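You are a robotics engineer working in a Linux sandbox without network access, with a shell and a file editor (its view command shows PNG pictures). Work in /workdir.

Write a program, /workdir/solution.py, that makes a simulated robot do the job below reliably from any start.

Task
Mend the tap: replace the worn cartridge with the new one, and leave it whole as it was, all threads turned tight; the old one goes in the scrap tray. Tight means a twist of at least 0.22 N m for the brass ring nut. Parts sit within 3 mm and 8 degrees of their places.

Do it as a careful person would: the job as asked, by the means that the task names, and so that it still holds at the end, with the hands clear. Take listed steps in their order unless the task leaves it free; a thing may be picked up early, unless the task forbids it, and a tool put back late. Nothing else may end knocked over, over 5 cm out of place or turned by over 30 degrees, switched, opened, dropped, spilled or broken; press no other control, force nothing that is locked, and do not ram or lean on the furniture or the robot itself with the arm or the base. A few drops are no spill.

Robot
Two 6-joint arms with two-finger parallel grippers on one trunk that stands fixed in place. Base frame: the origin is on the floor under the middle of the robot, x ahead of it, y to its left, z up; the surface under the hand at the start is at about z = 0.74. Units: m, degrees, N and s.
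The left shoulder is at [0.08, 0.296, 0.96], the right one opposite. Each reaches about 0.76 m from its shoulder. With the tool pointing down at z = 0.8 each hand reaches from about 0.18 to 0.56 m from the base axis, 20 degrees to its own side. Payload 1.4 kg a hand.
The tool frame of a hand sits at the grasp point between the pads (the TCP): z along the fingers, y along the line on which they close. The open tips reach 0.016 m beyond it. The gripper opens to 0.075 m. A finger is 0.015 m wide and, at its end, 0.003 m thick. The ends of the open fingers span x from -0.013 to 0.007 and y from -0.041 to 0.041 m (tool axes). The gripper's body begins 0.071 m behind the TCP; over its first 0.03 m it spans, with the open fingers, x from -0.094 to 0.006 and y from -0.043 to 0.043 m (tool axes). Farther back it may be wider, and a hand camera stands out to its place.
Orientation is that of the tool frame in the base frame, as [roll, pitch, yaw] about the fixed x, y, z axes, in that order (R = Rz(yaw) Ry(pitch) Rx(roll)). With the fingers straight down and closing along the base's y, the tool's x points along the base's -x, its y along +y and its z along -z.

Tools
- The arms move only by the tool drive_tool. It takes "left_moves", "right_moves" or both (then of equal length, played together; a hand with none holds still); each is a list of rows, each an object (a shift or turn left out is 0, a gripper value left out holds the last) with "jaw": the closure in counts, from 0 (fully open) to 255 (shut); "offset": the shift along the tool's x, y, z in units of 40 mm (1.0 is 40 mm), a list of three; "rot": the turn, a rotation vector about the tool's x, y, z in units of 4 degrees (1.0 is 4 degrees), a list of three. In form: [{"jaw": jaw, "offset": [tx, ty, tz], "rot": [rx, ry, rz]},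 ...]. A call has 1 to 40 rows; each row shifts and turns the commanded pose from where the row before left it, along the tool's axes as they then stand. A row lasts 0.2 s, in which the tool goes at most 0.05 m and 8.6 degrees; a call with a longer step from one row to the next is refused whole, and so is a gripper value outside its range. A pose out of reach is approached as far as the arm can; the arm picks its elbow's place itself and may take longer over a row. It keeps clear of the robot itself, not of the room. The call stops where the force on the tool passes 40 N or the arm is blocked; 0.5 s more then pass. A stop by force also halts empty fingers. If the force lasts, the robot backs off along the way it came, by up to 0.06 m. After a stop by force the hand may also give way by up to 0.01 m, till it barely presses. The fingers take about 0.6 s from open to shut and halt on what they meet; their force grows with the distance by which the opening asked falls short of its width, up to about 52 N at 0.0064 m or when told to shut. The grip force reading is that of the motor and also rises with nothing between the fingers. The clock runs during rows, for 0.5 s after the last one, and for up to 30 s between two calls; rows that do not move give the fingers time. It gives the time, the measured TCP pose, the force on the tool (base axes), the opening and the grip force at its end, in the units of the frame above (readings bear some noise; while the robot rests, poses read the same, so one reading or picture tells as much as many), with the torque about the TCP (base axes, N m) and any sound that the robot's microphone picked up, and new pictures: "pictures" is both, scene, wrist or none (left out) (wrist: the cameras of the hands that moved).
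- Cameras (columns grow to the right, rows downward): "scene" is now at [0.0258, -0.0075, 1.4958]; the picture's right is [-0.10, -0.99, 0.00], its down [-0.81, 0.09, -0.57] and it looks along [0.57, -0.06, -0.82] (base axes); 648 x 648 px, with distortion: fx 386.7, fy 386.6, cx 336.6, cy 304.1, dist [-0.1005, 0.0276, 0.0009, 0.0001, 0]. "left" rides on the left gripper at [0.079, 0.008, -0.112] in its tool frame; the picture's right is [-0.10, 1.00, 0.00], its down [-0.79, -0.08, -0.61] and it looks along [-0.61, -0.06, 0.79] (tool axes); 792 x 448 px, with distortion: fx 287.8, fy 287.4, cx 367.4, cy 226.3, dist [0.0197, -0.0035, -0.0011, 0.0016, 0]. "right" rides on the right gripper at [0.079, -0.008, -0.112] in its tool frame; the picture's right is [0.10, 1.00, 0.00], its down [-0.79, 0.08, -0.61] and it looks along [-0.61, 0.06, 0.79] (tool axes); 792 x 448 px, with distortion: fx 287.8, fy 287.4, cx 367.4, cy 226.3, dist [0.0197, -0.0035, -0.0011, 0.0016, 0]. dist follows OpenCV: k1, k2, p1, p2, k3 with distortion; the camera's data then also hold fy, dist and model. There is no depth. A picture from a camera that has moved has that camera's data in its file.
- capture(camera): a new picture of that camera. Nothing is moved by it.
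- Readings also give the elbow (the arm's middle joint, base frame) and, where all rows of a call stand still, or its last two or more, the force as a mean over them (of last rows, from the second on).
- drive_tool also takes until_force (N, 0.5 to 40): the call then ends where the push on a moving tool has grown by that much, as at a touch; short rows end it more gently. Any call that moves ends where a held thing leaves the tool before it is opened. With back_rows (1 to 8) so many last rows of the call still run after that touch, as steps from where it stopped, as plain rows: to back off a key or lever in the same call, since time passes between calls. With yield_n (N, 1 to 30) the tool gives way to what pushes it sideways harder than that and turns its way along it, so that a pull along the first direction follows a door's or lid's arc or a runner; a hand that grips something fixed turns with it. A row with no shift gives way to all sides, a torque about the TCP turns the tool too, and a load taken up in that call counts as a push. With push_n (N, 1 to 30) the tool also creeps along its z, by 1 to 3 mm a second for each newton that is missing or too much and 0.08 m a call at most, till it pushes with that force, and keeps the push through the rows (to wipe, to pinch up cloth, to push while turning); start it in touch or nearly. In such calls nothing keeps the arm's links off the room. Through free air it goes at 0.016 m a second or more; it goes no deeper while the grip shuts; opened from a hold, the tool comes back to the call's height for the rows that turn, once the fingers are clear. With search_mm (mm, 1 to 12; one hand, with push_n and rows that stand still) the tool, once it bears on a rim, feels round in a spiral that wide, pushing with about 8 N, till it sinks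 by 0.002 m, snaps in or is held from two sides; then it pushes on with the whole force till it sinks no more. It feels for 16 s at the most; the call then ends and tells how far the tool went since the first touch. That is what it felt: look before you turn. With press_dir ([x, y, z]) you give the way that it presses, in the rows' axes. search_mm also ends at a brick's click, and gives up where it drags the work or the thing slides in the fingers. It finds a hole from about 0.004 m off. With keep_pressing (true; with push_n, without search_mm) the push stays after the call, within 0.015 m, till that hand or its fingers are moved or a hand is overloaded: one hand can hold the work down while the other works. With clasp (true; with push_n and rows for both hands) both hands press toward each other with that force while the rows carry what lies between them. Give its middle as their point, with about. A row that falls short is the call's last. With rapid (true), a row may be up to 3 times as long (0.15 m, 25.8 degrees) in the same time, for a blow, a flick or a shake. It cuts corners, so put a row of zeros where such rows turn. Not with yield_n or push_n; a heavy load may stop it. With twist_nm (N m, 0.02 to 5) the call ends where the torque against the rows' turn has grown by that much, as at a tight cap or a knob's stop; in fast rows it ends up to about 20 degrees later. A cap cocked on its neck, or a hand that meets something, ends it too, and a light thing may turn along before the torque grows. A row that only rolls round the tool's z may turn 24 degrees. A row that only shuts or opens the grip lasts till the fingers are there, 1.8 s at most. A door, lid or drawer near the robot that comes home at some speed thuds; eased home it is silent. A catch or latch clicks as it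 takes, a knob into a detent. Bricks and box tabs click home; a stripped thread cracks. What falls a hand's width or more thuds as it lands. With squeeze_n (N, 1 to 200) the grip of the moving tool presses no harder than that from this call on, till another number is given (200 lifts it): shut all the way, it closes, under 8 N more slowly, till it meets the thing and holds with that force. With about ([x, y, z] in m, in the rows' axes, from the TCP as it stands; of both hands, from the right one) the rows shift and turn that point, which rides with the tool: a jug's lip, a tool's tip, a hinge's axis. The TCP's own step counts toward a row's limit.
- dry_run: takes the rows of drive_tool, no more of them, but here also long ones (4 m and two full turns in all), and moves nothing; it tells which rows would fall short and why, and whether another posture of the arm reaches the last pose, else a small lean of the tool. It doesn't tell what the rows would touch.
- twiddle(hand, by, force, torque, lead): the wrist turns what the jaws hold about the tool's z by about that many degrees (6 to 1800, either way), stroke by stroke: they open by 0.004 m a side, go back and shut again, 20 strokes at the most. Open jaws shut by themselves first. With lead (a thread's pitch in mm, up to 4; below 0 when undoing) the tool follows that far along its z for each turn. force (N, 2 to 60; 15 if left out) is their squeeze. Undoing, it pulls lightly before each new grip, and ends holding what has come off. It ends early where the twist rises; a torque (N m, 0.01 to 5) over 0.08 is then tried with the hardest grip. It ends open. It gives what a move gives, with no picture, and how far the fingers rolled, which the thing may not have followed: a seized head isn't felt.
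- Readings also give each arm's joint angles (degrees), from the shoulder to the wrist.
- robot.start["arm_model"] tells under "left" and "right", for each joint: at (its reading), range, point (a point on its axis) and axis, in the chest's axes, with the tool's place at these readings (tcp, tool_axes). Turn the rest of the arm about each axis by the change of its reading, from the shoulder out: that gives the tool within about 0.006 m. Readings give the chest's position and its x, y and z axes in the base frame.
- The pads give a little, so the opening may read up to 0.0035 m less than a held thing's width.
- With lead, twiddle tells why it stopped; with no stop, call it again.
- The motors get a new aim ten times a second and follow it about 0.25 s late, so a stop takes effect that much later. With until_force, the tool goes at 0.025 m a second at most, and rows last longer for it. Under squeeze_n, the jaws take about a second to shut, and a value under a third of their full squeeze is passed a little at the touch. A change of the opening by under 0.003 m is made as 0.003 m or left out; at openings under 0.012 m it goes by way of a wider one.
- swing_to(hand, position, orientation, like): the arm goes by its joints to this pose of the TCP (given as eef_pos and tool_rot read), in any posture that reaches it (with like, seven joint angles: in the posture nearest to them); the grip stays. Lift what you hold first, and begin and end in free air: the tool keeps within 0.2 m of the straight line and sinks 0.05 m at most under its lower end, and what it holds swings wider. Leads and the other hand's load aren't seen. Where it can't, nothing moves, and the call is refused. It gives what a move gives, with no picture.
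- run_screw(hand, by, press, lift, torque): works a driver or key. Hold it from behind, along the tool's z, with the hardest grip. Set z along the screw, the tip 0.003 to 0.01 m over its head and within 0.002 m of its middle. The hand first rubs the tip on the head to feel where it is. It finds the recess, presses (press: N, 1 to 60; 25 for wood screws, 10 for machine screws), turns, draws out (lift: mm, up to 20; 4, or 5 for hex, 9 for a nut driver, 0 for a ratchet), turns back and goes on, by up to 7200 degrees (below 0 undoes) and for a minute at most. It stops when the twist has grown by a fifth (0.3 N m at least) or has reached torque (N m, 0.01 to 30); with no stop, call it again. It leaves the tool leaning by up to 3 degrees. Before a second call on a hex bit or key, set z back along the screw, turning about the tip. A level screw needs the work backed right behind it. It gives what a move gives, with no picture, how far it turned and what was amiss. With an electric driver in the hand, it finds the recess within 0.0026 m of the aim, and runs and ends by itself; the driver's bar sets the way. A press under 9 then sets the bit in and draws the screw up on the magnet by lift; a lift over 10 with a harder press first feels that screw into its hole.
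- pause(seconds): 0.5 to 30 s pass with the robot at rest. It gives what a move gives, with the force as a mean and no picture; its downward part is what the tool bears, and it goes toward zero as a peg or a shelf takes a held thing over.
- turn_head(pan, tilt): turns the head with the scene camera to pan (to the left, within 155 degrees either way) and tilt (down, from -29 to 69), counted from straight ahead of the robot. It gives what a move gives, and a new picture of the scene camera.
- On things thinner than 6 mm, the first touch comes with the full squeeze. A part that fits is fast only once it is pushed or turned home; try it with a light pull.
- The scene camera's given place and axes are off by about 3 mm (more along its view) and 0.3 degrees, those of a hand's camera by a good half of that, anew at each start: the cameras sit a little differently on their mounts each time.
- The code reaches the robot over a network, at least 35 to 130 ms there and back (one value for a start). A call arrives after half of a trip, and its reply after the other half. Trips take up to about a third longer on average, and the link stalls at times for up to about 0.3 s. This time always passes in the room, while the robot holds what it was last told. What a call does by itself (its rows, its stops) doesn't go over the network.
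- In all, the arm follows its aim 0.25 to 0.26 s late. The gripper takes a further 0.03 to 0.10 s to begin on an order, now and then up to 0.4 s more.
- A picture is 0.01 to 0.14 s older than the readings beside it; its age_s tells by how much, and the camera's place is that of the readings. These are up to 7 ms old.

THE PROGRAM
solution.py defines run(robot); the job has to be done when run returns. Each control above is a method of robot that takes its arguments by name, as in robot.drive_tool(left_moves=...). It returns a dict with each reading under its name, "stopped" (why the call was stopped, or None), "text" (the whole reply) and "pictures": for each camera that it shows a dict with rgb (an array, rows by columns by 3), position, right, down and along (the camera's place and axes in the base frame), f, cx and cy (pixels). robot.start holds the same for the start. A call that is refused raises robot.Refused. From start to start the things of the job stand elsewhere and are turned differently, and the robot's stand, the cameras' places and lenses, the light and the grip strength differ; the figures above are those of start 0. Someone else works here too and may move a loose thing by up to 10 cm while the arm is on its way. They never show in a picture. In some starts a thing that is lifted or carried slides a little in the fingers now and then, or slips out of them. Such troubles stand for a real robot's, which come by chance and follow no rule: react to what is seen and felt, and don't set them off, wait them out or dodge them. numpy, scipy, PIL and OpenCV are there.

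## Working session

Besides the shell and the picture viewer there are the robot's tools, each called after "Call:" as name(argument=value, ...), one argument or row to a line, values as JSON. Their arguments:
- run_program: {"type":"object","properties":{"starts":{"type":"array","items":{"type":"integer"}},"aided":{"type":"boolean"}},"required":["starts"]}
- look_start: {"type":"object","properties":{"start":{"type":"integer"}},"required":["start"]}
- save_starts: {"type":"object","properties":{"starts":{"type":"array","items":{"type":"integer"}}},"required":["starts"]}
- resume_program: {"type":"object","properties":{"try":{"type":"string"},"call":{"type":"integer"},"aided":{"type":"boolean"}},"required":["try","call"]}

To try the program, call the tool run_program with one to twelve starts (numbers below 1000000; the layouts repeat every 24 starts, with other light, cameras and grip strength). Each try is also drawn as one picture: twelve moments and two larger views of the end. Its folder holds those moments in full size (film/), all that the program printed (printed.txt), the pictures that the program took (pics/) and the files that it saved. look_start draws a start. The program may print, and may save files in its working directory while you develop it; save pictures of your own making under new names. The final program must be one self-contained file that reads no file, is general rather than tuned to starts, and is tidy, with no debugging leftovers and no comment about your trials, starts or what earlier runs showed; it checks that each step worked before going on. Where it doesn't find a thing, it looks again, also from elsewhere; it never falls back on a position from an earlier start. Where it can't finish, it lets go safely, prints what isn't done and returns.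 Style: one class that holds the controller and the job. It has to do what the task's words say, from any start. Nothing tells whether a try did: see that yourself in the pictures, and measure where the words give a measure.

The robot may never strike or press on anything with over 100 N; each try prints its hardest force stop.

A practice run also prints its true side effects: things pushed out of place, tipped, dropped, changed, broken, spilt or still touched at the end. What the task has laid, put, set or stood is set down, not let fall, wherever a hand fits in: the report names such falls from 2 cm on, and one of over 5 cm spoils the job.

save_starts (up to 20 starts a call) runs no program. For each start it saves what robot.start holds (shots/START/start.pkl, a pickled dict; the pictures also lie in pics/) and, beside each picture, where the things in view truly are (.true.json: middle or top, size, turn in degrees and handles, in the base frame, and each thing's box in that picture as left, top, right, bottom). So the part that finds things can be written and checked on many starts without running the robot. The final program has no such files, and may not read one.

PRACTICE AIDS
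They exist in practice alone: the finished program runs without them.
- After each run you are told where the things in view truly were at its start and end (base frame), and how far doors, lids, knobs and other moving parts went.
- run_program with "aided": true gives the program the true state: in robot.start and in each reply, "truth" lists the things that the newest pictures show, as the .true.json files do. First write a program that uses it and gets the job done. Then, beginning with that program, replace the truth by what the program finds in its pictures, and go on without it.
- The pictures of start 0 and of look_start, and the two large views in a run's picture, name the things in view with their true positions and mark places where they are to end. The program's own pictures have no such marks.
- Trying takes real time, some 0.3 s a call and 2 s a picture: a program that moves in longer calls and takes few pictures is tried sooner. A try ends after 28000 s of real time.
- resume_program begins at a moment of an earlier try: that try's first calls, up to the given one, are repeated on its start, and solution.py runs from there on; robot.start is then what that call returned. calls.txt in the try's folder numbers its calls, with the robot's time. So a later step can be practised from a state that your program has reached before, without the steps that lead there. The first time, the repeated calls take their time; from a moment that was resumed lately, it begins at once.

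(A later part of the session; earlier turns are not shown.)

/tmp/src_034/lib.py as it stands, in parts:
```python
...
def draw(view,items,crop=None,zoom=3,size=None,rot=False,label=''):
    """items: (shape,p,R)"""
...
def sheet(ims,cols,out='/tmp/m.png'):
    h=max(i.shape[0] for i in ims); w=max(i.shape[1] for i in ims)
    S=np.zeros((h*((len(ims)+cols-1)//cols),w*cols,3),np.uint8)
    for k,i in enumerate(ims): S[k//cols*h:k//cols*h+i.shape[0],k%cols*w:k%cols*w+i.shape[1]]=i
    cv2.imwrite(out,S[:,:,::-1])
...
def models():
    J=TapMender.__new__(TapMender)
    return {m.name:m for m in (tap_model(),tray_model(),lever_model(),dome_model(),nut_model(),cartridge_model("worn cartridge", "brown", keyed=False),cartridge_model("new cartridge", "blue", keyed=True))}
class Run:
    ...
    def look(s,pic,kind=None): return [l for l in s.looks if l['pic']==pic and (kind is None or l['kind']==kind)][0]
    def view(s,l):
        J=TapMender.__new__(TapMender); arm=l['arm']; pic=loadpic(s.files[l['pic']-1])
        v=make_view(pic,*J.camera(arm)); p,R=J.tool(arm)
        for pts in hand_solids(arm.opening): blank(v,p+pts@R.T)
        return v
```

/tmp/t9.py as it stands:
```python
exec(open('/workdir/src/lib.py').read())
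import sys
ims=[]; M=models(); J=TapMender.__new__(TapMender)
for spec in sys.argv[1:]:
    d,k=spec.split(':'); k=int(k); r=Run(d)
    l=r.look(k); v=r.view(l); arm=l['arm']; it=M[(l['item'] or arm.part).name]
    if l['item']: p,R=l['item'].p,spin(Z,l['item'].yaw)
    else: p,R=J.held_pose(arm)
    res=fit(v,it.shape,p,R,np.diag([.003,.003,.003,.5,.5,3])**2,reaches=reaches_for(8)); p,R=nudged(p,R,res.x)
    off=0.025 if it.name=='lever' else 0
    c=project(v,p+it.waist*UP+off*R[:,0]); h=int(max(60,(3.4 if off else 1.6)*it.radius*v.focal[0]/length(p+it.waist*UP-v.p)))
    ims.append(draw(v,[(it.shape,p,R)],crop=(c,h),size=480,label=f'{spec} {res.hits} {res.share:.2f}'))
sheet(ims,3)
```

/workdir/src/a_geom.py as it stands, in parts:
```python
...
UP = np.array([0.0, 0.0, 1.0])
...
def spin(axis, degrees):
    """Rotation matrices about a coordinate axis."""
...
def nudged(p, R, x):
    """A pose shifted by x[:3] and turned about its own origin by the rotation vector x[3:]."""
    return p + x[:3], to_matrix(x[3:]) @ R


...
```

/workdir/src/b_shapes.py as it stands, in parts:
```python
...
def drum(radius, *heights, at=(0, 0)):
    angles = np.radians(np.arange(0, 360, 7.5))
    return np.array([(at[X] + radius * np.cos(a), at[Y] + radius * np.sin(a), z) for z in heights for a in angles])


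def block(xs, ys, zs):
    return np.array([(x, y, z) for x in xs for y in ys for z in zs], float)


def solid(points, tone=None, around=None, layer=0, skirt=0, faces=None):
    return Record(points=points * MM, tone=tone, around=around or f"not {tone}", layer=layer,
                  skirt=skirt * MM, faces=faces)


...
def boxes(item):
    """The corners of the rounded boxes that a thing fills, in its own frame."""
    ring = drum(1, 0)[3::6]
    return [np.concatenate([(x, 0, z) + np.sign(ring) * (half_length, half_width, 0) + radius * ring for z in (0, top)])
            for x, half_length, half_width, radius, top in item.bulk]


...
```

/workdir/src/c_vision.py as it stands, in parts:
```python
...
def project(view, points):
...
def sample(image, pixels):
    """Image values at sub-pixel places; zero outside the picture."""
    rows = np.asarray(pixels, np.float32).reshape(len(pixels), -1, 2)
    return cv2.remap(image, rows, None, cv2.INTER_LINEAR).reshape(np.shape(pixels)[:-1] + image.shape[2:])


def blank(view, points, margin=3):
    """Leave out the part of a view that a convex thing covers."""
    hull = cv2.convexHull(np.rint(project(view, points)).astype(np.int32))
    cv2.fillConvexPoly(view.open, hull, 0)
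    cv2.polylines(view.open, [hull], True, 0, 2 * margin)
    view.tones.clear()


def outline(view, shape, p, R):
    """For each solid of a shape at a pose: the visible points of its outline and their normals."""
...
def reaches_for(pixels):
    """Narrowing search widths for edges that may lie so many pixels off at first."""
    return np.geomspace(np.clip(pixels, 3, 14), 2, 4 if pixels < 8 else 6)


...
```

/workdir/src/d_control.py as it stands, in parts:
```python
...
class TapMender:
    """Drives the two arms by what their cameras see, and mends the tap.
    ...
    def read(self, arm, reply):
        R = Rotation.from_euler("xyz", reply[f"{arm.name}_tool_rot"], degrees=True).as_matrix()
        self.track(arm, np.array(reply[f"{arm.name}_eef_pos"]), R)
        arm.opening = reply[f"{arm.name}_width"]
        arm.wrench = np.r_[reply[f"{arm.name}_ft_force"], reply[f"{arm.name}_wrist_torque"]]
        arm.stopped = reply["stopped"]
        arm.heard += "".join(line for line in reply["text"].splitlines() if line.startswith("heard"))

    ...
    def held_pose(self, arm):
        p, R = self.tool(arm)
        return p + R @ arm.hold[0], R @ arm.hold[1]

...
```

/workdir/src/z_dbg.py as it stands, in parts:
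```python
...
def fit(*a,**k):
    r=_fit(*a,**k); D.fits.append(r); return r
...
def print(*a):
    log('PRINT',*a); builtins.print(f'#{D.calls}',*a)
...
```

View /tmp/m.png

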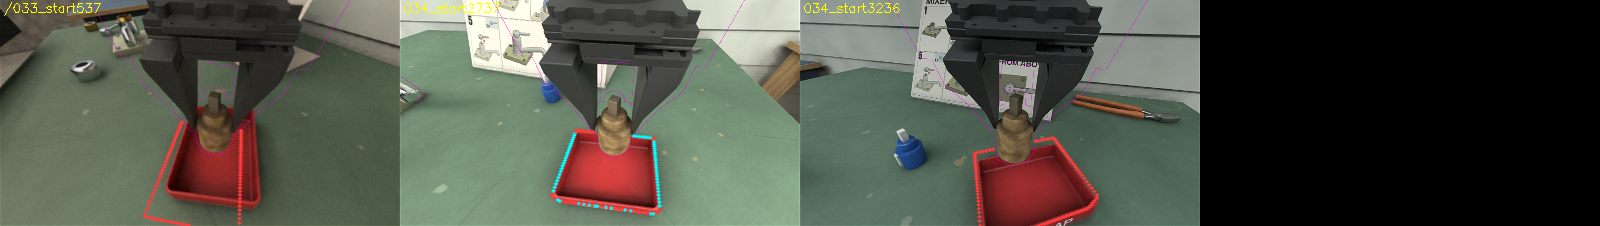

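```bash
cd /workdir; python3 /tmp/t9.py 036_start51:82 036_start51:84; src/lg 036_start56 "put_on(lever" 60
```

```text
> put_on(lever) #378 t581.6
  > pick(left,lever) #378 t581.6
    travel(left,0.065) #379 t585.4 l p[-90.7 178.2 96.8] h30 tl5.9,0.2 w65.0 F[2.5 -0.1 1.2] Tz0.00
    > find(left,lever) #379 t585.4
      sight_thing(lever,0.13,left) pic 74 True [(13, 0.21), (46, 0.94), (14, 0.39)] [-40.7 196.7 0.] 32 ERR [-4.1 1.9 0.] yaw -0.5 tilt 0.0/0
    travel(left,0.065) #381 t587.4 l p[-40.4 195. 93.1] h30 tl4.9,-0.3 w65.0 F[-6.2 -1.5 0.4] Tz0.04
    > find(left,lever) #381 t587.4
      sight_tap(left) pic 75 True [(50, 0.75)] x [-3. 1.5 -1.5 0.2 0.3 -0.2] p [-38.5 193.7 93.4]
      sight_thing(lever,0.13,left) pic 75 True [(59, 0.94), (57, 0.9), (19, 0.37), (16, 0.16), (6, 0.19)] [-38. 194.8 0.] 32 ERR [-1.4 0.1 0.] yaw -0.1 tilt 0.0/0
    settle(left,0.0025) True #386 t592.1 l p[-36.2 196.6 58.9] h30 tl5.4,0.4 w65.0 F[-2.3 -1.5 -2.] Tz-0.05
    sight_thing(lever,0,left) pic 76 True [(69, 0.97)] [-37.9 196.6 0.] 32 ERR [-1.4 1.8 0.] yaw 0.2 tilt 0.0/0
    settle(left,0.0015) True #390 t595.3 l p[-36. 198.2 20.2] h30 tl5.2,-0.0 w65.0 F[4.1 3. -1.] Tz-0.08
    sight_thing(lever,0,left) pic 77 True [(68, 0.86)] [-39.4 196.3 0.] 32 ERR [-2.9 1.5 0.] yaw 0.1 tilt 0.0/0
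    settle(left) True #392 t596.3 l p[-37.9 197.3 19.9] h30 tl5.0,0.0 w65.0 F[4.9 3. -2.4] Tz0.04
    grasp(left,lever) #393 t598.0 l p[-39.3 196.4 19.8] h30 tl4.6,0.3 w41.0 F[2.5 1.7 0.1] Tz0.02
    rise(left,0.095) #394 t599.7 l p[-41.7 195.4 92.1] h30 tl4.2,0.4 w41.0 F[-1. 0.9 -2.6] Tz0.02
    sight_held(left) pic 78 True [(50, 0.91), (49, 0.86)] hold [1.1 0.4 21.1] x [1.5 1.1 -3.5 -0.1 0.1 -0.3] ERR [-1.8 2.3 0.1] yaw -0.5 tilt 0.2/1
  > offer(lever,0.122) #395 t599.7
    travel(left,None) #396 t604.9 l p[1.5 2.7 174.1] h-92 tl4.5,-0.1 w41.0 F[0.8 1.1 -0.8] Tz0.06
    sight_held(left) pic 79 True [(38, 0.68), (38, 0.68)] hold [2.6 0.5 20.1] x [0.5 0.8 -0.4 -0.2 0.2 0.4] ERR [2. 0.9 -0.5] yaw 0.5 tilt 0.6/0
    sight_tap(left) pic 79 False [(64, 0.5)] x [1.2 -0.1 0.8 0.1 -0.1 -0.3] p [0.5 2.3 173.7]
     held at [1. 3.4 153.5] ERR [2. 0.9 -0.5] yaw 0.5 tilt 0.6/0
    settle(left,0.002) True #398 t606.0 l p[0.8 -1.3 157.8] h-93 tl4.3,0.2 w41.0 F[6.2 -0.7 -0.5] Tz0.00
    > align() #398 t606.0
      settle(left,0.0007) False #402 t609.3 l p[-2.7 -1. 154.] h-93 tl4.5,0.3 w41.0 F[-5. 0.7 -2.1] Tz-0.02
      sight_held(left) pic 80 True [(40, 0.71), (41, 0.75)] hold [1.8 0.8 21.5] x [0.8 -0.2 -1.9 -0.2 0.1 0.2] ERR [2.1 0.7 -1.6] yaw 0.6 tilt 0.1/0
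      sight_tap(left) pic 80 True [(62, 0.5)] x [0.9 1. 0.6 0.2 -0.1 -0.3] p [-3.8 -1.2 153.4]
       held at [-2.9 -1.2 131.9] ERR [1.5 0.3 -2.1] yaw 0.9 tilt 0.3/0
      settle(left,0.0007) False #407 t613.0 l p[-1.3 -0.2 155.9] h-93 tl4.6,0.4 w41.0 F[-0.9 -0.9 -2.2] Tz0.03
      sight_held(left) pic 81 True [(37, 0.66), (37, 0.69)] hold [1.7 0.7 21.6] x [0.7 -0.2 -1.8 -0.2 0.1 0.2] ERR [1.8 0.8 -1.1] yaw 0.8 tilt 0.2/1
      sight_tap(left) pic 81 False [(55, 0.44)] x [-0. 0.8 0.4 0.1 -0. -0.1] p [-2.5 0.3 155.6]
       held at [-1.6 0.3 133.9] ERR [1.8 0.8 -1.1] yaw 0.8 tilt 0.2/1
      settle(left,0.0007) True #410 t614.9 l p[-1.3 0.2 155.4] h-93 tl4.4,0.2 w41.0 F[-5. 0.6 -3.] Tz0.00
      sight_held(left) pic 82 True [(38, 0.68), (37, 0.66)] hold [1.6 0.7 21.9] x [0.7 -0.4 -2.1 -0.1 0.1 0.1] ERR [1.8 0.8 -2.8] yaw -0.0 tilt 0.3/1
      sight_tap(left) pic 82 False [(58, 0.47)] x [0.1 1. -0.3 0.2 -0. -0.1] p [-1.9 0.4 155.1]
       held at [-1.2 0.3 133.2] ERR [1.8 0.8 -2.8] yaw -0.0 tilt 0.3/1
      settle(left,0.0007) True #414 t617.8 l p[-1. 0.2 155.1] h-93 tl4.4,0.3 w41.0 F[9. -1.7 -0.1] Tz0.07
      sight_held(left) pic 83 True [(37, 0.69), (37, 0.66)] hold [1.6 0.7 21.9] x [0.7 -0.3 -1.9 -0.1 0.1 0.2] ERR [2.3 1.1 -1.] yaw -0.2 tilt 0.2/1
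      sight_tap(left) pic 83 False [(61, 0.49)] x [1.2 1.3 1.2 0.2 -0.2 -0.] p [-1.5 0.7 154.9]
       held at [-0.7 0.6 133.] ERR [2.3 1.1 -1.] yaw -0.2 tilt 0.2/1
PRINT Setback while fitting the lever: the lever can't be seen in the fingers
> recover() #415 t617.8
  rise(left,0.168) #416 t618.9 l p[-4.7 1.5 165.4] h-93 tl4.3,-0.3 w41.0 F[-2.9 -0.1 -3.5] Tz0.06
  > park(left,left) #416 t618.9
    travel(left) #417 t624.1 l p[-92.6 175. 97.3] h30 tl5.2,0.4 w41.0 F[-1.1 -1.1 -0.2] Tz-0.03
    sight_held(left) pic 84 True [(43, 0.75), (43, 0.75)] hold [0.1 0.2 23.6] x [1.6 1.2 -3.7 -0.3 0.3 0.8] ERR [-1.6 2.3 -4.2] yaw 0.2 tilt 0.3/1
    is_bare(left) True #418 t624.1 l p[-92.4 175.3 97.3] h30 tl5.3,0.4 w41.0 F[-1.1 -1.1 -0.2] Tz-0.03
    > set_down(left,32.5) #418 t624.1
      settle(left,0.002) True #419 t625.7 l p[-96.1 174. 36.5] h29 tl5.1,0.2 w41.0 F[0.2 -0.3 -0.7] Tz0.07
      sink(left) False #428 t633.4 l p[-97.6 173.6 16.8] h29 tl4.8,0.3 w41.0 F[2.1 2.5 7.5] Tz-0.11
      release(left,table) #430 t635.2 l p[-97.8 173. 18.2] h29 tl4.6,0.2 w65.0 F[-1.7 0.6 0.7] Tz0.01
      rise(left,0.095) #431 t636.9 l p[-98.8 172.6 97.5] h29 tl4.7,0.2 w65.0 F[-0.7 0. -2.8] Tz-0.04
  rise(right,0.168) #432 t637.7 r p[-453.2 -814.3 254.6] h-100 tl10.4,1.7 w58.1 F[1. 0. -0.3] Tz0.01
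> put_on(lever) #432 t637.7
  > pick(left,lever) #432 t637.7
    travel(left,0.065) #433 t639.0 l p[-93.6 173.8 97.2] h30 tl5.3,-0.2 w65.0 F[-3.1 -1.8 0.8] Tz-0.04
    > find(left,lever) #433 t639.0
      sight_thing(lever,0.13,left) pic 85 True [(59, 0.92), (59, 0.92), (25, 0.49)] [-96.2 174.5 0.] 31 ERR [-2.7 1.8 0.] yaw -0.8 tilt 0.0/0
    settle(left,0.0025) True #435 t640.8 l p[-92.8 176.2 57.8] h30 tl5.1,0.1 w65.0 F[2.1 0.2 0.8] Tz-0.04
    sight_thing(lever,0,left) pic 86 True [(68, 0.94)] [-96.8 174.8 0.] 31 ERR [-3.3 2. 0.] yaw -0.8 tilt 0.0/0
```

View /tmp/m.png

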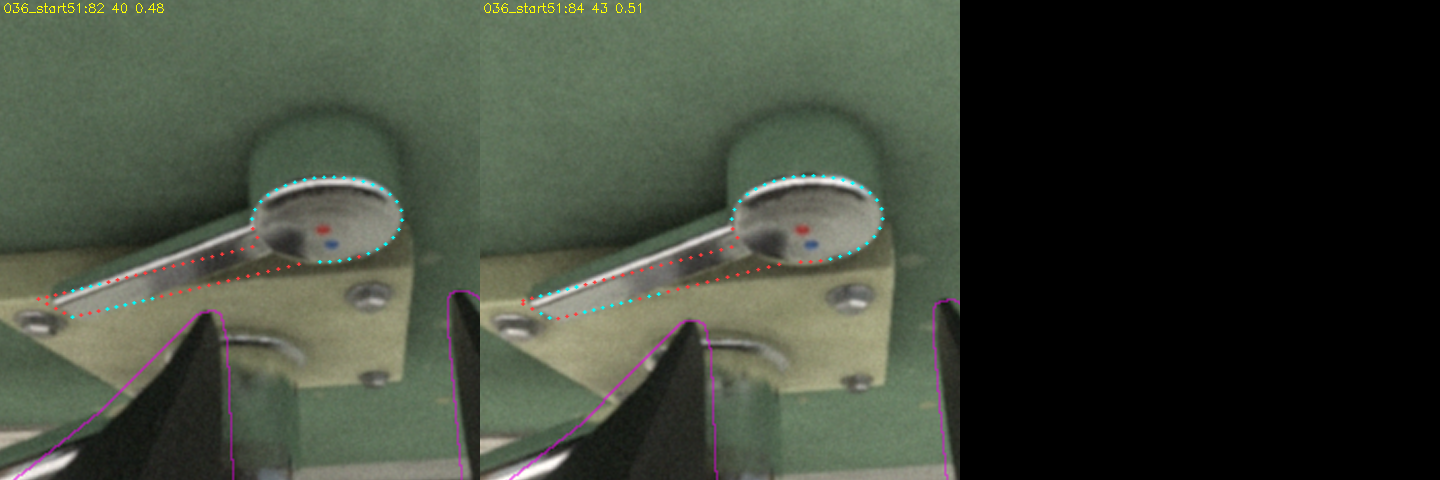

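```bash
cd /workdir; cat > /tmp/t10.py <<'EOF'
exec(open('/workdir/src/lib.py').read())
import sys
ims=[]; M=models(); J=TapMender.__new__(TapMender)
for spec in sys.argv[1:]:
    d,k=spec.split(':'); k=int(k); r=Run(d)
    l=r.look(k,'sight_tap'); v=r.view(l); arm=l['arm']; tap=l['tap']
    if arm.part:
        p,R=J.held_pose(arm)
        for b in boxes(arm.part): blank(v,p+b@R.T)
    p,R=tap.p,spin(Z,tap.yaw); it=M['tap']
    res=fit(v,it.shape,p,R,np.diag([.003,.003,.003,.5,.5,1])**2,reaches=reaches_for(8)); p,R=nudged(p,R,res.x)
    ims.append(draw(v,[(it.shape,p,R)],crop=(project(v,p+0.018*UP),150),size=600,label=f'{spec} {res.hits} {res.share:.2f}'))
sheet(ims,3)
EOF
python3 /tmp/t10.py 036_start56:81 036_start51:81 036_start56:75
```

```text
(no output)
```

View /tmp/m.png

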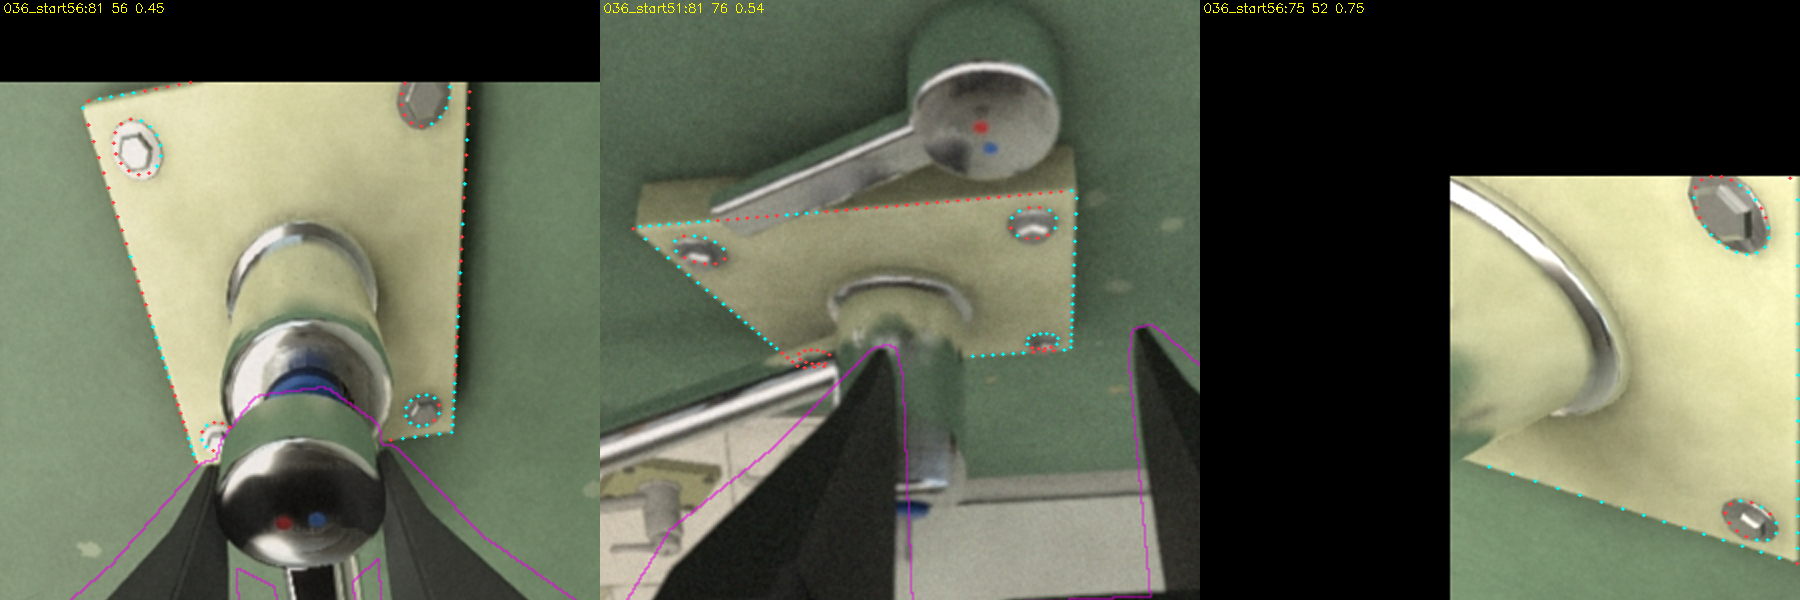

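```bash
cd /workdir; cat runs/03[2-6]*/log.txt | grep "sight_tap" | grep False | sed 's/ off .*//' | cut -c1-150 | sed 's/^ *//' | head -70; cat > /tmp/t11.py <<'EOF'
exec(open('/workdir/src/lib.py').read())
r=Run('036_start56'); l=r.look(81,'sight_tap'); v=r.view(l); tap=l['tap']; M=models()
for pc in outline(v,M['tap'].shape,tap.p,spin(Z,tap.yaw))[:1]:
    i=pc.pixels-3*pc.normals; o=pc.pixels+(3+pc.skirt)[:,None]*pc.normals
    print(np.c_[pc.pixels,sample(v.red,i),sample(v.blue,i),sample(v.rgb,i),sample(v.red,o),sample(v.blue,o),sample(v.rgb,o)][::4])
EOF
python3 /tmp/t11.py
```

```text
sight_tap(left) pic 49 False [(13, 0.35)] x [-7. -1.9 -1.8 -0.3 0.6 0.4] p [42.2 -184.8 95.5]
sight_tap(left) pic 45 False [(20, 0.95)] x [1.9 -3.2 0.1 -0.4 -0.2 -0.2] p [-81.9 -135.9 116.1]
sight_tap(left) pic 40 False [(29, 0.97)] x [0.8 -1.6 0.4 -0.2 -0.1 -0.2] p [-51.4 -165.1 113.4]
sight_tap(left) pic 41 False [(70, 0.48)] x [1.2 -1.3 -1.6 -0.6 0. 0.1] p [-45.2 -164.7 119.8]
sight_tap(left) pic 43 False [(0, 0.0)] x [0. 0. 0. 0. 0. 0.] p [121.8 -99.5 116.6]
sight_tap(right) pic 31 False [(0, 0.0)] x [0. 0. 0. 0. 0. 0.] p [-45.9 -172.9 116.]
sight_tap(right) pic 31 False [(81, 0.7), (60, 0.49)] x [-1.5 -4.3 -0.7 4.6 -2.7 -1.5] p [-81.6 -84.6 156.6]
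sight_tap(left) pic 47 False [(27, 0.57)] x [-1.3 1.2 -1.1 0. 0.2 0.3] p [-134.7 -1.4 114.]
sight_tap(left) pic 42 False [(30, 0.57)] x [1.3 1.4 -0.9 0.3 -0. 0.2] p [3.9 -3.7 148.7]
sight_tap(left) pic 43 False [(32, 0.53)] x [1.2 1. -0.3 0.3 -0.1 0.] p [2.5 -1.1 132.2]
sight_tap(left) pic 44 False [(31, 0.53)] x [1.1 2.3 -0.1 0.6 -0.1 0.1] p [1.9 2.1 131.6]
sight_tap(left) pic 46 False [(33, 0.54)] x [-0.1 0.3 -0.4 0.1 0.1 -0.] p [0.3 1.1 129.5]
sight_tap(left) pic 67 False [(31, 0.44)] x [0.2 -2.1 -1.3 -0.3 0.2 0.] p [-119.6 -158.1 95.2]
sight_tap(left) pic 7 False [(44, 0.34)] x [-0.3 -1. -0.2 -0.1 0.1 -0.1] p [1. -0.9 134.6]
sight_tap(left) pic 19 False [(50, 0.46)] x [0.7 0.2 0.4 0.1 -0.1 -0.3] p [0.5 -3.7 96.9]
sight_tap(left) pic 20 False [(40, 0.37)] x [0.8 0.6 0.2 0.3 -0.1 -0.3] p [0.2 -3.7 97.8]
sight_tap(left) pic 62 False [(0, 0.0)] x [0. 0. 0. 0. 0. 0.] p [-88.2 -161.5 97.]
sight_tap(right) pic 30 False [(71, 0.7), (52, 0.48)] x [-4.4 -7.2 -0.8 4.8 -1.6 -1.7] p [-83.1 -112.4 114.5]
sight_tap(left) pic 58 False [(17, 0.39)] x [-1.1 -3. -3.7 -0.5 0.5 0.4] p [-108. -159.5 97.2]
sight_tap(left) pic 41 False [(4, 0.8)] x [-0. 0. -0.1 0. -0. -0.] p [0.8 -2.6 152.7]
sight_tap(left) pic 42 False [(16, 0.7)] x [1.1 -1. -0.8 -0.3 0.3 0.2] p [0.2 -0.6 132.4]
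sight_tap(left) pic 43 False [(18, 0.78)] x [1.8 -0.6 -0.7 -0.2 0.2 0.3] p [0.3 -0.9 132.5]
sight_tap(left) pic 44 False [(15, 0.71)] x [1.7 -0.6 -0.9 -0.2 0.1 0.3] p [2.1 1.2 133.6]
sight_tap(left) pic 45 False [(14, 0.64)] x [1.6 -0.5 -0.8 -0.2 0.2 0.3] p [0.6 -0.8 133.]
sight_tap(left) pic 20 False [(0, 0.0)] x [0. 0. 0. 0. 0. 0.] p [101.5 -156.9 115.4]
sight_tap(left) pic 46 False [(22, 0.71)] x [-1.5 -1.6 0. -0.2 0.2 0.1] p [-158.3 -33.6 116.2]
sight_tap(left) pic 44 False [(0, 0.0)] x [0. 0. 0. 0. 0. 0.] p [105.3 -144. 113.1]
sight_tap(left) pic 20 False [(50, 0.49)] x [0.7 0.2 -0.2 -0. -0.1 -0.1] p [0.1 -2.7 98.7]
sight_tap(left) pic 40 False [(33, 0.67)] x [-1.3 -1.3 -0.5 -0.1 0.1 0.] p [-152.5 56.4 115.5]
sight_tap(right) pic 31 False [(43, 0.43)] x [3.9 53.4 -7.8 5. -0.9 0.] p [-97.5 -93.3 140.8]
sight_tap(left) pic 40 False [(0, 0.0)] x [0. 0. 0. 0. 0. 0.] p [116.2 -104.9 114.1]
sight_tap(left) pic 41 False [(21, 0.68)] x [-0.1 -0.8 -0.2 -0.2 -0.1 0.3] p [68.6 -132. 126.7]
sight_tap(left) pic 6 False [(48, 0.4)] x [0.3 -0.4 0.5 0.1 0. 0.] p [-0.6 -2.1 133.1]
sight_tap(left) pic 7 False [(53, 0.44)] x [0.2 -0.4 0.5 0.1 -0.1 0.1] p [-0.6 -2.1 133.1]
sight_tap(left) pic 8 False [(51, 0.42)] x [0.3 -0.3 0.7 0.2 0. 0.1] p [-0.6 -2.1 133.1]
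sight_tap(left) pic 9 False [(56, 0.49)] x [0.1 -0.6 0.6 0.1 -0.1 0.1] p [-0.5 -2.3 133.]
sight_tap(left) pic 18 False [(59, 0.45)] x [0.5 0.2 0.7 0.2 0.1 -0.4] p [-0.2 -2.3 167.1]
sight_tap(left) pic 19 False [(44, 0.4)] x [0.6 -0.1 -0.1 0.3 -0. -0.4] p [0.3 -2.4 96.4]
sight_tap(left) pic 20 False [(40, 0.35)] x [0.7 0.3 0.7 0.2 -0.1 -0.5] p [-3.5 -1.5 95.7]
sight_tap(left) pic 21 False [(43, 0.37)] x [0.3 0.4 0.4 0.4 -0.1 -0.5] p [-4.8 -1.8 96.4]
sight_tap(left) pic 22 False [(51, 0.45)] x [0.3 -0. 0.7 0.2 -0.1 -0.4] p [-1.2 -2.6 99.6]
sight_tap(left) pic 23 False [(47, 0.39)] x [0.6 -0.2 0.6 0.2 -0.1 -0.5] p [-1.9 -2. 101.4]
sight_tap(left) pic 24 False [(42, 0.37)] x [-1.3 0.3 0.5 0.3 0.1 -0.5] p [-1.7 -2.1 101.3]
sight_tap(left) pic 58 False [(57, 0.5)] x [-0.3 -0.2 -0.1 -0.2 0.1 -0.1] p [-0.7 0.9 122.1]
sight_tap(left) pic 79 False [(64, 0.5)] x [1.2 -0.1 0.8 0.1 -0.1 -0.3] p [0.5 2.3 173.7]
sight_tap(left) pic 81 False [(55, 0.44)] x [-0. 0.8 0.4 0.1 -0. -0.1] p [-2.5 0.3 155.6]
sight_tap(left) pic 82 False [(58, 0.47)] x [0.1 1. -0.3 0.2 -0. -0.1] p [-1.9 0.4 155.1]
sight_tap(left) pic 83 False [(61, 0.49)] x [1.2 1.3 1.2 0.2 -0.2 -0.] p [-1.5 0.7 154.9]
sight_tap(left) pic 93 False [(63, 0.49)] x [-0.2 -0.4 -0. -0.1 0.1 0.1] p [-1.5 1. 155.9]
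sight_tap(left) pic 99 False [(57, 0.46)] x [1.4 -0.7 0.4 -0.1 -0.2 -0.1] p [0.1 1.4 174.5]
sight_tap(left) pic 100 False [(55, 0.42)] x [4.4 0.8 3. 0.1 -0.7 -0.1] p [1.3 2. 159.1]
sight_tap(left) pic 101 False [(59, 0.46)] x [0.8 0.8 0.2 0.2 -0.1 -0.] p [0.1 -0.3 157.7]
sight_tap(left) pic 102 False [(63, 0.49)] x [1.6 1. 1.3 0.1 -0.3 -0.3] p [-0.6 1.5 154.7]
[[451.92   5.49   0.17  -0.   184.84 183.48 142.32  -0.02  -0.05  33.1   40.69  29.6 ]
 [450.32  36.97   0.17  -0.01 187.17 185.37 143.42  -0.02  -0.08  29.23  36.08  25.52]
 [448.93  64.86   0.18  -0.01 183.27 180.53 138.23  -0.03  -0.07  34.    41.88  29.81]
 [447.7   89.74   0.18   0.01 187.57 184.57 145.18  -0.01  -0.08  35.88  43.6   30.88]
 [446.62 112.08   0.17   0.   179.08 176.75 137.43  -0.01  -0.1   28.18  34.31  23.09]
 [445.65 132.27   0.18  -0.01 169.12 166.82 127.52  -0.01  -0.14  28.38  34.95  22.16]
 [444.79 150.61   0.18  -0.01 166.78 163.44 125.86   0.01  -0.05  39.36  46.92  34.37]
 [444.02 167.34   0.18  -0.02 160.4  157.41 119.44   0.01  -0.02  74.53  87.02  66.11]
 [431.11 176.52   0.17   0.01 155.05 153.38 120.45   0.01  -0.01  72.75  86.25  65.5 ]
 [407.08 179.57   0.12   0.    98.53 104.25  79.34   0.05  -0.    74.03  84.    64.19]
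 [383.44 182.55   0.09   0.08 128.17 137.36 115.42   0.2    0.1   71.42  67.52  57.77]
 [360.17 185.46   0.18   0.17 150.03 146.64 134.97   0.2    0.15  95.84  92.67  83.34]
 [337.24 188.33   0.02   0.01 109.82 128.97  99.56   0.18   0.2  187.49 184.05 176.14]
 [313.51 182.14   0.19   0.04 222.79 216.3  173.97   0.06   0.03 120.77 135.11 107.16]
 [308.26 165.76   0.19   0.06 227.48 221.64 181.92   0.06   0.02 117.71 131.4  104.18]
 [302.5  147.78   0.18   0.04 221.66 216.88 174.92   0.06   0.02 113.28 126.86 100.21]
 [296.15 127.94   0.19   0.04 219.97 213.06 171.06   0.06   0.02 115.55 130.18 102.34]
 [289.09 105.92   0.18   0.06 226.   221.94 183.88   0.06   0.02 118.63 133.78 105.69]
 [281.22  81.34   0.18   0.06 228.65 223.62 184.59   0.07   0.02 120.56 134.12 106.66]
 [272.37  53.71   0.18   0.07 231.15 226.33 189.16   0.07   0.02 122.75 135.5  106.88]
 [262.35  22.42   0.18   0.09 233.22 229.22 194.94   0.07   0.03 123.67 137.17 109.52]
 [273.56   8.42   0.17   0.07 232.47 230.47 191.65   0.05   0.02 100.71 112.4   88.88]
 [296.01   4.33   0.18   0.07 234.36 230.46 191.53   0.03  -0.    35.21  38.96  30.68]
 [318.76   0.15   0.18   0.06 229.6  225.28 186.25   0.     0.     0.     0.     0.  ]]
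```

```bash
cd /workdir; cat > /tmp/t12.py <<'EOF'
exec(open('/workdir/src/lib.py').read())
J=TapMender.__new__(TapMender)
V=[]
for d,pics in (('036_start51',None),('036_start56',None),('036_start48',None),('036_start44',None),('034_start3*',None),('033_start17',None)):
    r=Run(d); n=0
    for l in r.looks:
        it=l['item']
        if l['kind']=='sight_thing' and it.name=='lever' and l['arm'] is not None and l['args'][1]==0 and n<4:
            V.append((d,l['pic'],r.view(l),it.p,spin(Z,it.yaw))); n+=1
print(len(V))
def shape(z0,z1,w,x1,w1=None):
    w1=w1 or w
    return [solid(drum(20.3,20),'grey'),solid(np.r_[block((6,),(-w,w),(z0,)),block((x1,),(-w1,w1),(z1,))],'grey')]
def ev(*a):
    S=shape(*a); out=[]
    for d,k,v,p,R in V:
        res=fit(v,S,p,R,np.diag([.003,.003,.002,.5,.5,3])**2,reaches=reaches_for(8)); out.append(res.share)
    return np.array(out)
for a in [(26,31,7,86),(20,31,7,86),(18,31,7,86),(16,31,7,86),(18,33,7,86),(20,33,7,86),(18,29,7,86),(18,31,7.5,86),(18,31,7,84),(18,31,7,82),(16,33,7.5,86)]:
    o=ev(*a); print(a,o.mean().round(3),o)
EOF
python3 /tmp/t12.py
```

```text
16
(26, 31, 7, 86) 0.801 [0.49 0.5  0.51 0.5  0.96 0.88 0.89 0.9  0.89 0.96 0.83 0.92 0.86 0.89 0.9  0.93]
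(20, 31, 7, 86) 0.84 [0.72 0.7  0.72 0.73 0.97 0.92 0.9  0.92 0.77 0.91 0.82 0.82 0.88 0.92 0.92 0.82]
(18, 31, 7, 86) 0.877 [0.9  0.83 0.82 0.93 0.94 0.91 0.94 0.93 0.8  0.93 0.82 0.77 0.89 0.93 0.87 0.81]
(16, 31, 7, 86) 0.867 [0.89 0.86 0.8  0.83 0.94 0.94 0.93 0.92 0.79 0.93 0.82 0.79 0.89 0.84 0.92 0.79]
(18, 33, 7, 86) 0.879 [0.85 0.8  0.86 0.84 0.93 0.95 0.88 0.92 0.83 0.93 0.84 0.92 0.82 0.94 0.92 0.85]
(20, 33, 7, 86) 0.847 [0.76 0.71 0.69 0.73 0.94 0.92 0.85 0.92 0.83 0.93 0.85 0.92 0.82 0.93 0.92 0.83]
(18, 29, 7, 86) 0.864 [0.92 0.86 0.82 0.88 0.94 0.9  0.94 0.93 0.84 0.83 0.86 0.75 0.83 0.81 0.92 0.81]
(18, 31, 7.5, 86) 0.931 [0.93 0.89 0.9  0.98 0.99 0.97 0.93 0.85 0.89 0.95 0.92 0.95 0.96 0.97 0.86 0.96]
(18, 31, 7, 84) 0.877 [0.88 0.86 0.88 0.92 0.96 0.87 0.94 0.93 0.82 0.96 0.86 0.77 0.86 0.78 0.9  0.83]
(18, 31, 7, 82) 0.888 [0.91 0.91 0.88 0.88 0.94 0.94 0.94 0.89 0.85 0.95 0.85 0.75 0.82 0.94 0.9  0.84]
(16, 33, 7.5, 86) 0.88 [0.83 0.72 0.77 0.8  0.97 0.92 0.89 0.89 0.89 0.96 0.82 0.95 0.93 0.96 0.81 0.97]
```

```bash
cd /workdir; sed -i 's/^for a in \[.*\]:$/for a in [(18,31,7.5,86),(18,31,8,86),(18,31,7.5,83),(19,31,7.5,84),(18,30,7.5,84),(18.5,31,7.7,84),(18,31,8,84,7.3),(18,31,7.3,84,8),(19,30,7.7,82)]:/' /tmp/t12.py; python3 /tmp/t12.py; cat /tmp/reg.py; cat /tmp/ed.py
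```

```text
16
(18, 31, 7.5, 86) 0.931 [0.93 0.89 0.9  0.98 0.99 0.97 0.93 0.85 0.89 0.95 0.92 0.95 0.96 0.97 0.86 0.96]
(18, 31, 8, 86) 0.909 [0.89 0.89 0.84 0.89 0.97 0.91 0.95 0.88 0.85 0.93 0.86 0.93 0.96 0.92 0.94 0.93]
(18, 31, 7.5, 83) 0.93 [0.92 0.93 0.89 0.94 0.97 0.89 0.97 0.86 0.86 0.96 0.92 0.95 0.94 0.97 0.94 0.97]
(19, 31, 7.5, 84) 0.919 [0.91 0.89 0.89 0.89 0.97 0.89 0.97 0.86 0.88 0.95 0.89 0.95 0.94 0.92 0.93 0.97]
(18, 30, 7.5, 84) 0.923 [0.93 0.92 0.92 0.94 0.96 0.89 0.96 0.85 0.86 0.93 0.94 0.9  0.94 0.96 0.9  0.97]
(18.5, 31, 7.7, 84) 0.928 [0.91 0.88 0.9  0.94 0.97 0.9  0.94 0.89 0.89 0.93 0.94 0.95 0.96 0.96 0.93 0.95]
(18, 31, 8, 84, 7.3) 0.932 [0.94 0.92 0.94 0.94 0.97 0.89 0.96 0.89 0.88 0.93 0.93 0.95 0.94 0.96 0.93 0.96]
(18, 31, 7.3, 84, 8) 0.935 [0.95 0.9  0.9  0.98 0.99 0.9  0.96 0.89 0.89 0.93 0.93 0.95 0.97 0.92 0.93 0.97]
(19, 30, 7.7, 82) 0.895 [0.93 0.89 0.84 0.87 0.93 0.88 0.92 0.88 0.83 0.9  0.86 0.88 0.92 0.93 0.96 0.91]
# replay all logged looks with the present code; report changed verdicts
exec(open('/workdir/src/lib.py').read())
import sys,copy,re,itertools
J=TapMender.__new__(TapMender); J.key_missed=[]
_f=fit; F=[]
def fit(*a,**k):
    r=_f(*a,**k); F.append((r.hits,round(float(r.share),2))); return r
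def fresh(M,it):
    n=M[it.name]; n.p,n.yaw,n.where=it.p,it.yaw,it.where
    if getattr(it,'lying',0): vars(n).update(n.stances[1])
    return n
tot=0; T=0
for d in sorted(glob.glob('/workdir/runs/'+sys.argv[1])):
    r=Run(os.path.basename(d)); L=[s.strip() for s in open(d+'/log.txt') if re.match(r' *sight_(tap|thing|held)\(',s)]
    assert len(L)==len(r.looks),(len(L),len(r.looks))
    for k,grp in itertools.groupby(zip(r.looks,L),key=lambda e:e[0]['pic']):
        v=None
        for l,s in grp:
            M=models(); J.tap=fresh(M,l['tap']); J.tray=M['scrap tray']; J.new=M['new cartridge']; J.worn=M['worn cartridge']; arm=l['arm']
            if v is None: v=r.view(l) if arm else make_view(loadpic(r.files[k-1]))
            if arm and arm.part: arm.part=fresh(M,arm.part)
            F.clear(); t0=time.time(); ex=''
            if l['kind']=='sight_thing':
                it=fresh(M,l['item']); ok=J.sight_thing(v,it,*l['args'],arm); m=re.search(r'\] \[([-\d. ]+)\] ',s)
                if ok and m and it.name!='tap':
                    e=(it.p-J.tap.p)*1e3-np.array(m[1].split(),float)
                    if length(e)>3: ex=f'moved {e}'
            elif l['kind']=='sight_tap':
                ok=J.sight_tap(arm,v); m=re.search(r' p \[([-\d. ]+)\]',s); e=(J.tool(arm)[0]-J.tap.p)*1e3-np.array(m[1].split(),float)
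                if length(e)>1.5: ex=f'moved {e}'
            else: ok=J.sight_held(arm,v)
            tot+=1; T+=time.time()-t0
            if bool(ok)!=(' True ' in s) or ex: print(d[-11:],s[:75],'->',ok,F,ex)
print(tot,T/tot)
def sub(f,a,b,n=1):
    f='/workdir/src/'+f
    s=open(f).read(); assert a in s,(f,a); open(f,'w').write(s.replace(a,b) if n==0 else s.replace(a,b,n))
def redef(f,name,text):
    """replace a method or function by name"""
    import re
    f='/workdir/src/'+f
    s=open(f).read()
    m=re.search(r'^( *)def '+name+r'\(',s,re.M); assert m,(f,name)
    ind=m.group(1); i=m.start()
    m2=re.compile(r'\n+(?=^ {0,%d}\S)'%len(ind),re.M).search(s,m.end())
    j=m2.start() if m2 else len(s.rstrip('\n'))
    s=s[:i]+text.strip('\n')+s[j:] if text.strip() else s[:i].rstrip('\n')+s[j:]
    open(f,'w').write(s)
```

```bash
cd /workdir; for r in 036_start48 036_start51; do echo == $r; grep -n "missed" runs/$r/log.txt; src/lg $r "put_on(new" 30; done
```

```text
== 036_start48
186:PRINT Setback while fitting the new cartridge: the fingers missed the new cartridge
> put_on(new cartridge) #195 t293.3
  travel(right) #196 t298.9 r p[-440.3 -768. 261.2] h-95 tl8.4,0.7 w57.8 F[-0.2 -1. 1.2] Tz0.03
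  > pick(left,new cartridge) #196 t298.9
    travel(left,0.058) #197 t306.2 l p[101.2 -163. 122.7] h-80 tl40.4,1.0 w57.6 F[-8.4 3.9 -0.6] Tz0.02
    > find(left,new cartridge) #197 t306.2
      sight_thing(new cartridge,0.13,left) pic 40 True [(42, 0.76), (42, 0.76)] [103.8 -156.6 0.] 0 ERR [4.7 -1.1 0.] yaw 25.0 tilt 0.0/0
    settle(left,0.0025) True #199 t307.7 l p[103.8 -155.9 94.7] h-80 tl40.0,-0.1 w57.6 F[2.2 -0.9 2.1] Tz0.02
    sight_thing(new cartridge,0,left) pic 41 True [(71, 0.88)] [103.5 -156.6 0.] 0 ERR [4.4 -1. 0.] yaw 25.0 tilt 0.0/0
    settle(left,0.0015) True #204 t312.0 l p[104.6 -157.1 39.7] h-80 tl40.0,0.2 w57.6 F[-2.2 0.9 -1.4] Tz0.03
    sight_thing(new cartridge,0,left) pic 42 True [(71, 0.79)] [101.7 -156.9 0.] 0 ERR [2.6 -1.4 0.] yaw 25.0 tilt 0.0/0
    settle(left) False #210 t316.6 l p[103.8 -158.6 44.3] h-80 tl40.5,0.3 w57.6 F[-7.7 1.6 -0.7] Tz-0.01
PRINT Setback while fitting the new cartridge: the fingers missed the new cartridge
> recover() #212 t319.2
  rise(left,0.168) #214 t322.2 l p[102.9 -160.5 167.9] h-80 tl43.2,2.7 w57.4 F[-4.9 1.5 -3.1] Tz-0.01
  rise(right,0.168) #215 t323.1 r p[-440.5 -767. 260.8] h-95 tl8.3,0.8 w57.8 F[-0.2 -1.1 1.5] Tz0.00
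> put_on(new cartridge) #215 t323.1
  > pick(left,new cartridge) #215 t323.1
    travel(left,0.058) #216 t325.0 l p[103.5 -157.8 123.4] h-80 tl40.7,1.5 w57.4 F[1.7 -0.3 2.6] Tz-0.06
    > find(left,new cartridge) #216 t325.0
      sight_thing(new cartridge,0.13,left) pic 43 True [(39, 0.76), (41, 0.79)] [102.4 -143.1 0.] 0 ERR [4.4 -1.6 0.] yaw 25.0 tilt 0.0/0
    travel(left,0.058) #218 t328.3 l p[105.5 -144. 113.1] h-30 tl26.8,0.3 w57.4 F[-1.3 1.5 -0.5] Tz-0.07
    > find(left,new cartridge) #218 t328.3
      sight_tap(left) pic 44 False [(0, 0.0)] x [0. 0. 0. 0. 0. 0.] p [105.3 -144. 113.1]
      sight_thing(new cartridge,0.13,left) pic 44 True [(60, 0.88), (64, 0.93)] [101.1 -142.5 0.] 0 ERR [3. -0.9 0.] yaw 25.0 tilt 0.0/0
    settle(left,0.0025) True #220 t329.9 l p[100.6 -143.6 91.] h-30 tl24.8,-0.4 w57.4 F[-2.1 1.5 0.3] Tz-0.02
    sight_thing(new cartridge,0,left) pic 45 True [(61, 0.87)] [100.5 -142.1 0.] 0 ERR [2.4 -0.5 0.] yaw 25.0 tilt 0.0/0
    settle(left,0.0015) True #225 t333.9 l p[101.3 -142.3 42.] h-30 tl25.1,-0.2 w57.4 F[-6. 1.8 1.5] Tz-0.02
    sight_thing(new cartridge,0,left) pic 46 True [(70, 0.83)] [100.7 -142.4 0.] 0 ERR [2.6 -0.8 0.] yaw 25.0 tilt 0.0/0
    settle(left) False #231 t338.7 l p[101. -141.6 41.6] h-30 tl24.6,-0.2 w57.4 F[-10.9 4.8 1.2] Tz0.01
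    grasp(left,new cartridge) #232 t340.4 l p[102. -141.8 40.5] h-30 tl24.7,-0.1 w33.8 F[5.4 -2.7 1.] Tz-0.04
== 036_start51
189:PRINT Setback while fitting the new cartridge: the fingers missed the new cartridge
> put_on(new cartridge) #176 t270.7
  travel(right) #177 t275.6 r p[-450.1 -815.9 258.4] h-93 tl8.6,-1.1 w57.9 F[0.5 1.7 -0.1] Tz0.02
  > pick(left,new cartridge) #177 t275.6
    travel(left,0.058) #179 t285.1 l p[89.1 -387.1 131.2] h-20 tl51.5,-1.0 w57.6 F[-5.9 6.8 -0.6] Tz-0.05
    > find(left,new cartridge) #179 t285.1
      sight_thing(new cartridge,0.13,left) pic 38 True [(41, 0.73), (38, 0.68)] [90.6 -384.6 0.] 0 ERR [6.9 -5.7 0.] yaw -69.0 tilt 0.0/0
    settle(left,0.0025) True #184 t289.2 l p[90.5 -385.4 90.5] h-20 tl49.8,-0.2 w57.6 F[8.6 -8. -1.1] Tz0.04
    sight_thing(new cartridge,0,left) pic 39 True [(74, 0.84)] [91.3 -383.6 0.] 0 ERR [7.7 -4.7 0.] yaw -69.0 tilt 0.0/0
    settle(left,0.0015) False #190 t293.6 l p[92.5 -386.4 40.] h-20 tl49.9,-0.1 w57.6 F[8.1 -8.6 -2.2] Tz0.04
    sight_thing(new cartridge,0,left) pic 40 True [(55, 0.62)] [92.9 -384.5 0.] 0 ERR [9.2 -5.6 0.] yaw -69.0 tilt 0.0/0
    settle(left) True #195 t296.7 l p[94.3 -384.5 42.2] h-20 tl49.9,-0.1 w57.6 F[-2.9 3.4 1.4] Tz0.02
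PRINT Setback while fitting the new cartridge: the fingers missed the new cartridge
> recover() #197 t299.0
  rise(left,0.168) #199 t301.9 l p[94.1 -384.6 168.1] h-20 tl52.6,-0.5 w58.5 F[8.2 -7.7 0.9] Tz-0.03
  rise(right,0.168) #200 t302.7 r p[-450.4 -815.2 257.5] h-94 tl8.3,-1.0 w57.9 F[0.4 0.1 0.5] Tz0.00
> put_on(new cartridge) #200 t302.7
  > pick(left,new cartridge) #200 t302.7
    travel(left,0.058) #201 t308.1 l p[92.6 -388.3 116.2] h-20 tl50.3,-1.0 w58.5 F[-0.5 -0.6 1.1] Tz-0.03
    > find(left,new cartridge) #201 t308.1
      sight_thing(new cartridge,0.13,left) pic 41 True [(42, 0.68), (43, 0.69)] [89.8 -382.6 0.] 0 ERR [8.2 -3.7 0.] yaw -65.0 tilt 0.0/0
    settle(left,0.0025) True #203 t309.5 l p[91. -382.5 91.7] h-20 tl50.0,0.3 w58.5 F[8.8 -8.9 -0.9] Tz0.01
    sight_thing(new cartridge,0,left) pic 42 True [(74, 0.83)] [89.5 -380.5 0.] 0 ERR [7.9 -1.6 0.] yaw -65.0 tilt 0.0/0
    settle(left,0.0015) True #206 t311.5 l p[91.4 -380.2 41.5] h-20 tl50.0,-0.0 w58.5 F[3.1 -1.9 2.] Tz-0.03
    sight_thing(new cartridge,0,left) pic 43 True [(54, 0.62)] [88.4 -382.7 0.] 0 ERR [6.8 -3.8 0.] yaw -65.0 tilt 0.0/0
    settle(left) False #212 t315.4 l p[89.8 -383.6 41.8] h-20 tl50.1,-0.1 w58.5 F[4.2 -4.3 -2.1] Tz-0.05
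    grasp(left,new cartridge) #213 t317.0 l p[88.1 -385.1 41.7] h-20 tl50.1,-0.0 w35.6 F[4.4 -4.2 -0.5] Tz-0.04
    rise(left,0.115) #214 t318.6 l p[86.4 -383.6 111.2] h-20 tl49.4,0.3 w35.6 F[-2.8 4.4 -2.4] Tz-0.03
    sight_held(left) pic 44 False [(37, 0.46), (22, 0.27)] hold [30.3 -2.6 26.6] x [0. -2.5 -7.1 -0.4 0.1 0.4] ERR [9.5 -4.1 3.3] yaw -64.1 tilt 1.0/1
  > park(left,left,180) #215 t318.6
    travel(left) #216 t326.0 l p[-217.6 336.1 108.6] h140 tl49.0,1.4 w35.6 F[1.8 0.2 0.] Tz0.00
```

```bash
cd /workdir; sed -n 205,214p runs/036_start48/calls.txt | cut -c1-250; sed -n 193,199p runs/036_start51/calls.txt | cut -c1-250; src/pv 0.8 3 036_start48:41,42,43 036_start51:39,40,44
```

```text
205 312.1 s capture
206 313.2 s drive_tool
207 314.0 s drive_tool
208 314.9 s drive_tool
209 315.7 s drive_tool
210 316.6 s drive_tool
211 318.0 s drive_tool
212 319.2 s drive_tool
213 320.2 s drive_tool
214 322.2 s drive_tool
193 295.2 s drive_tool
194 296.0 s drive_tool
195 296.7 s drive_tool
196 298.1 s drive_tool
197 299.0 s drive_tool
198 299.8 s drive_tool
199 301.9 s drive_tool
```

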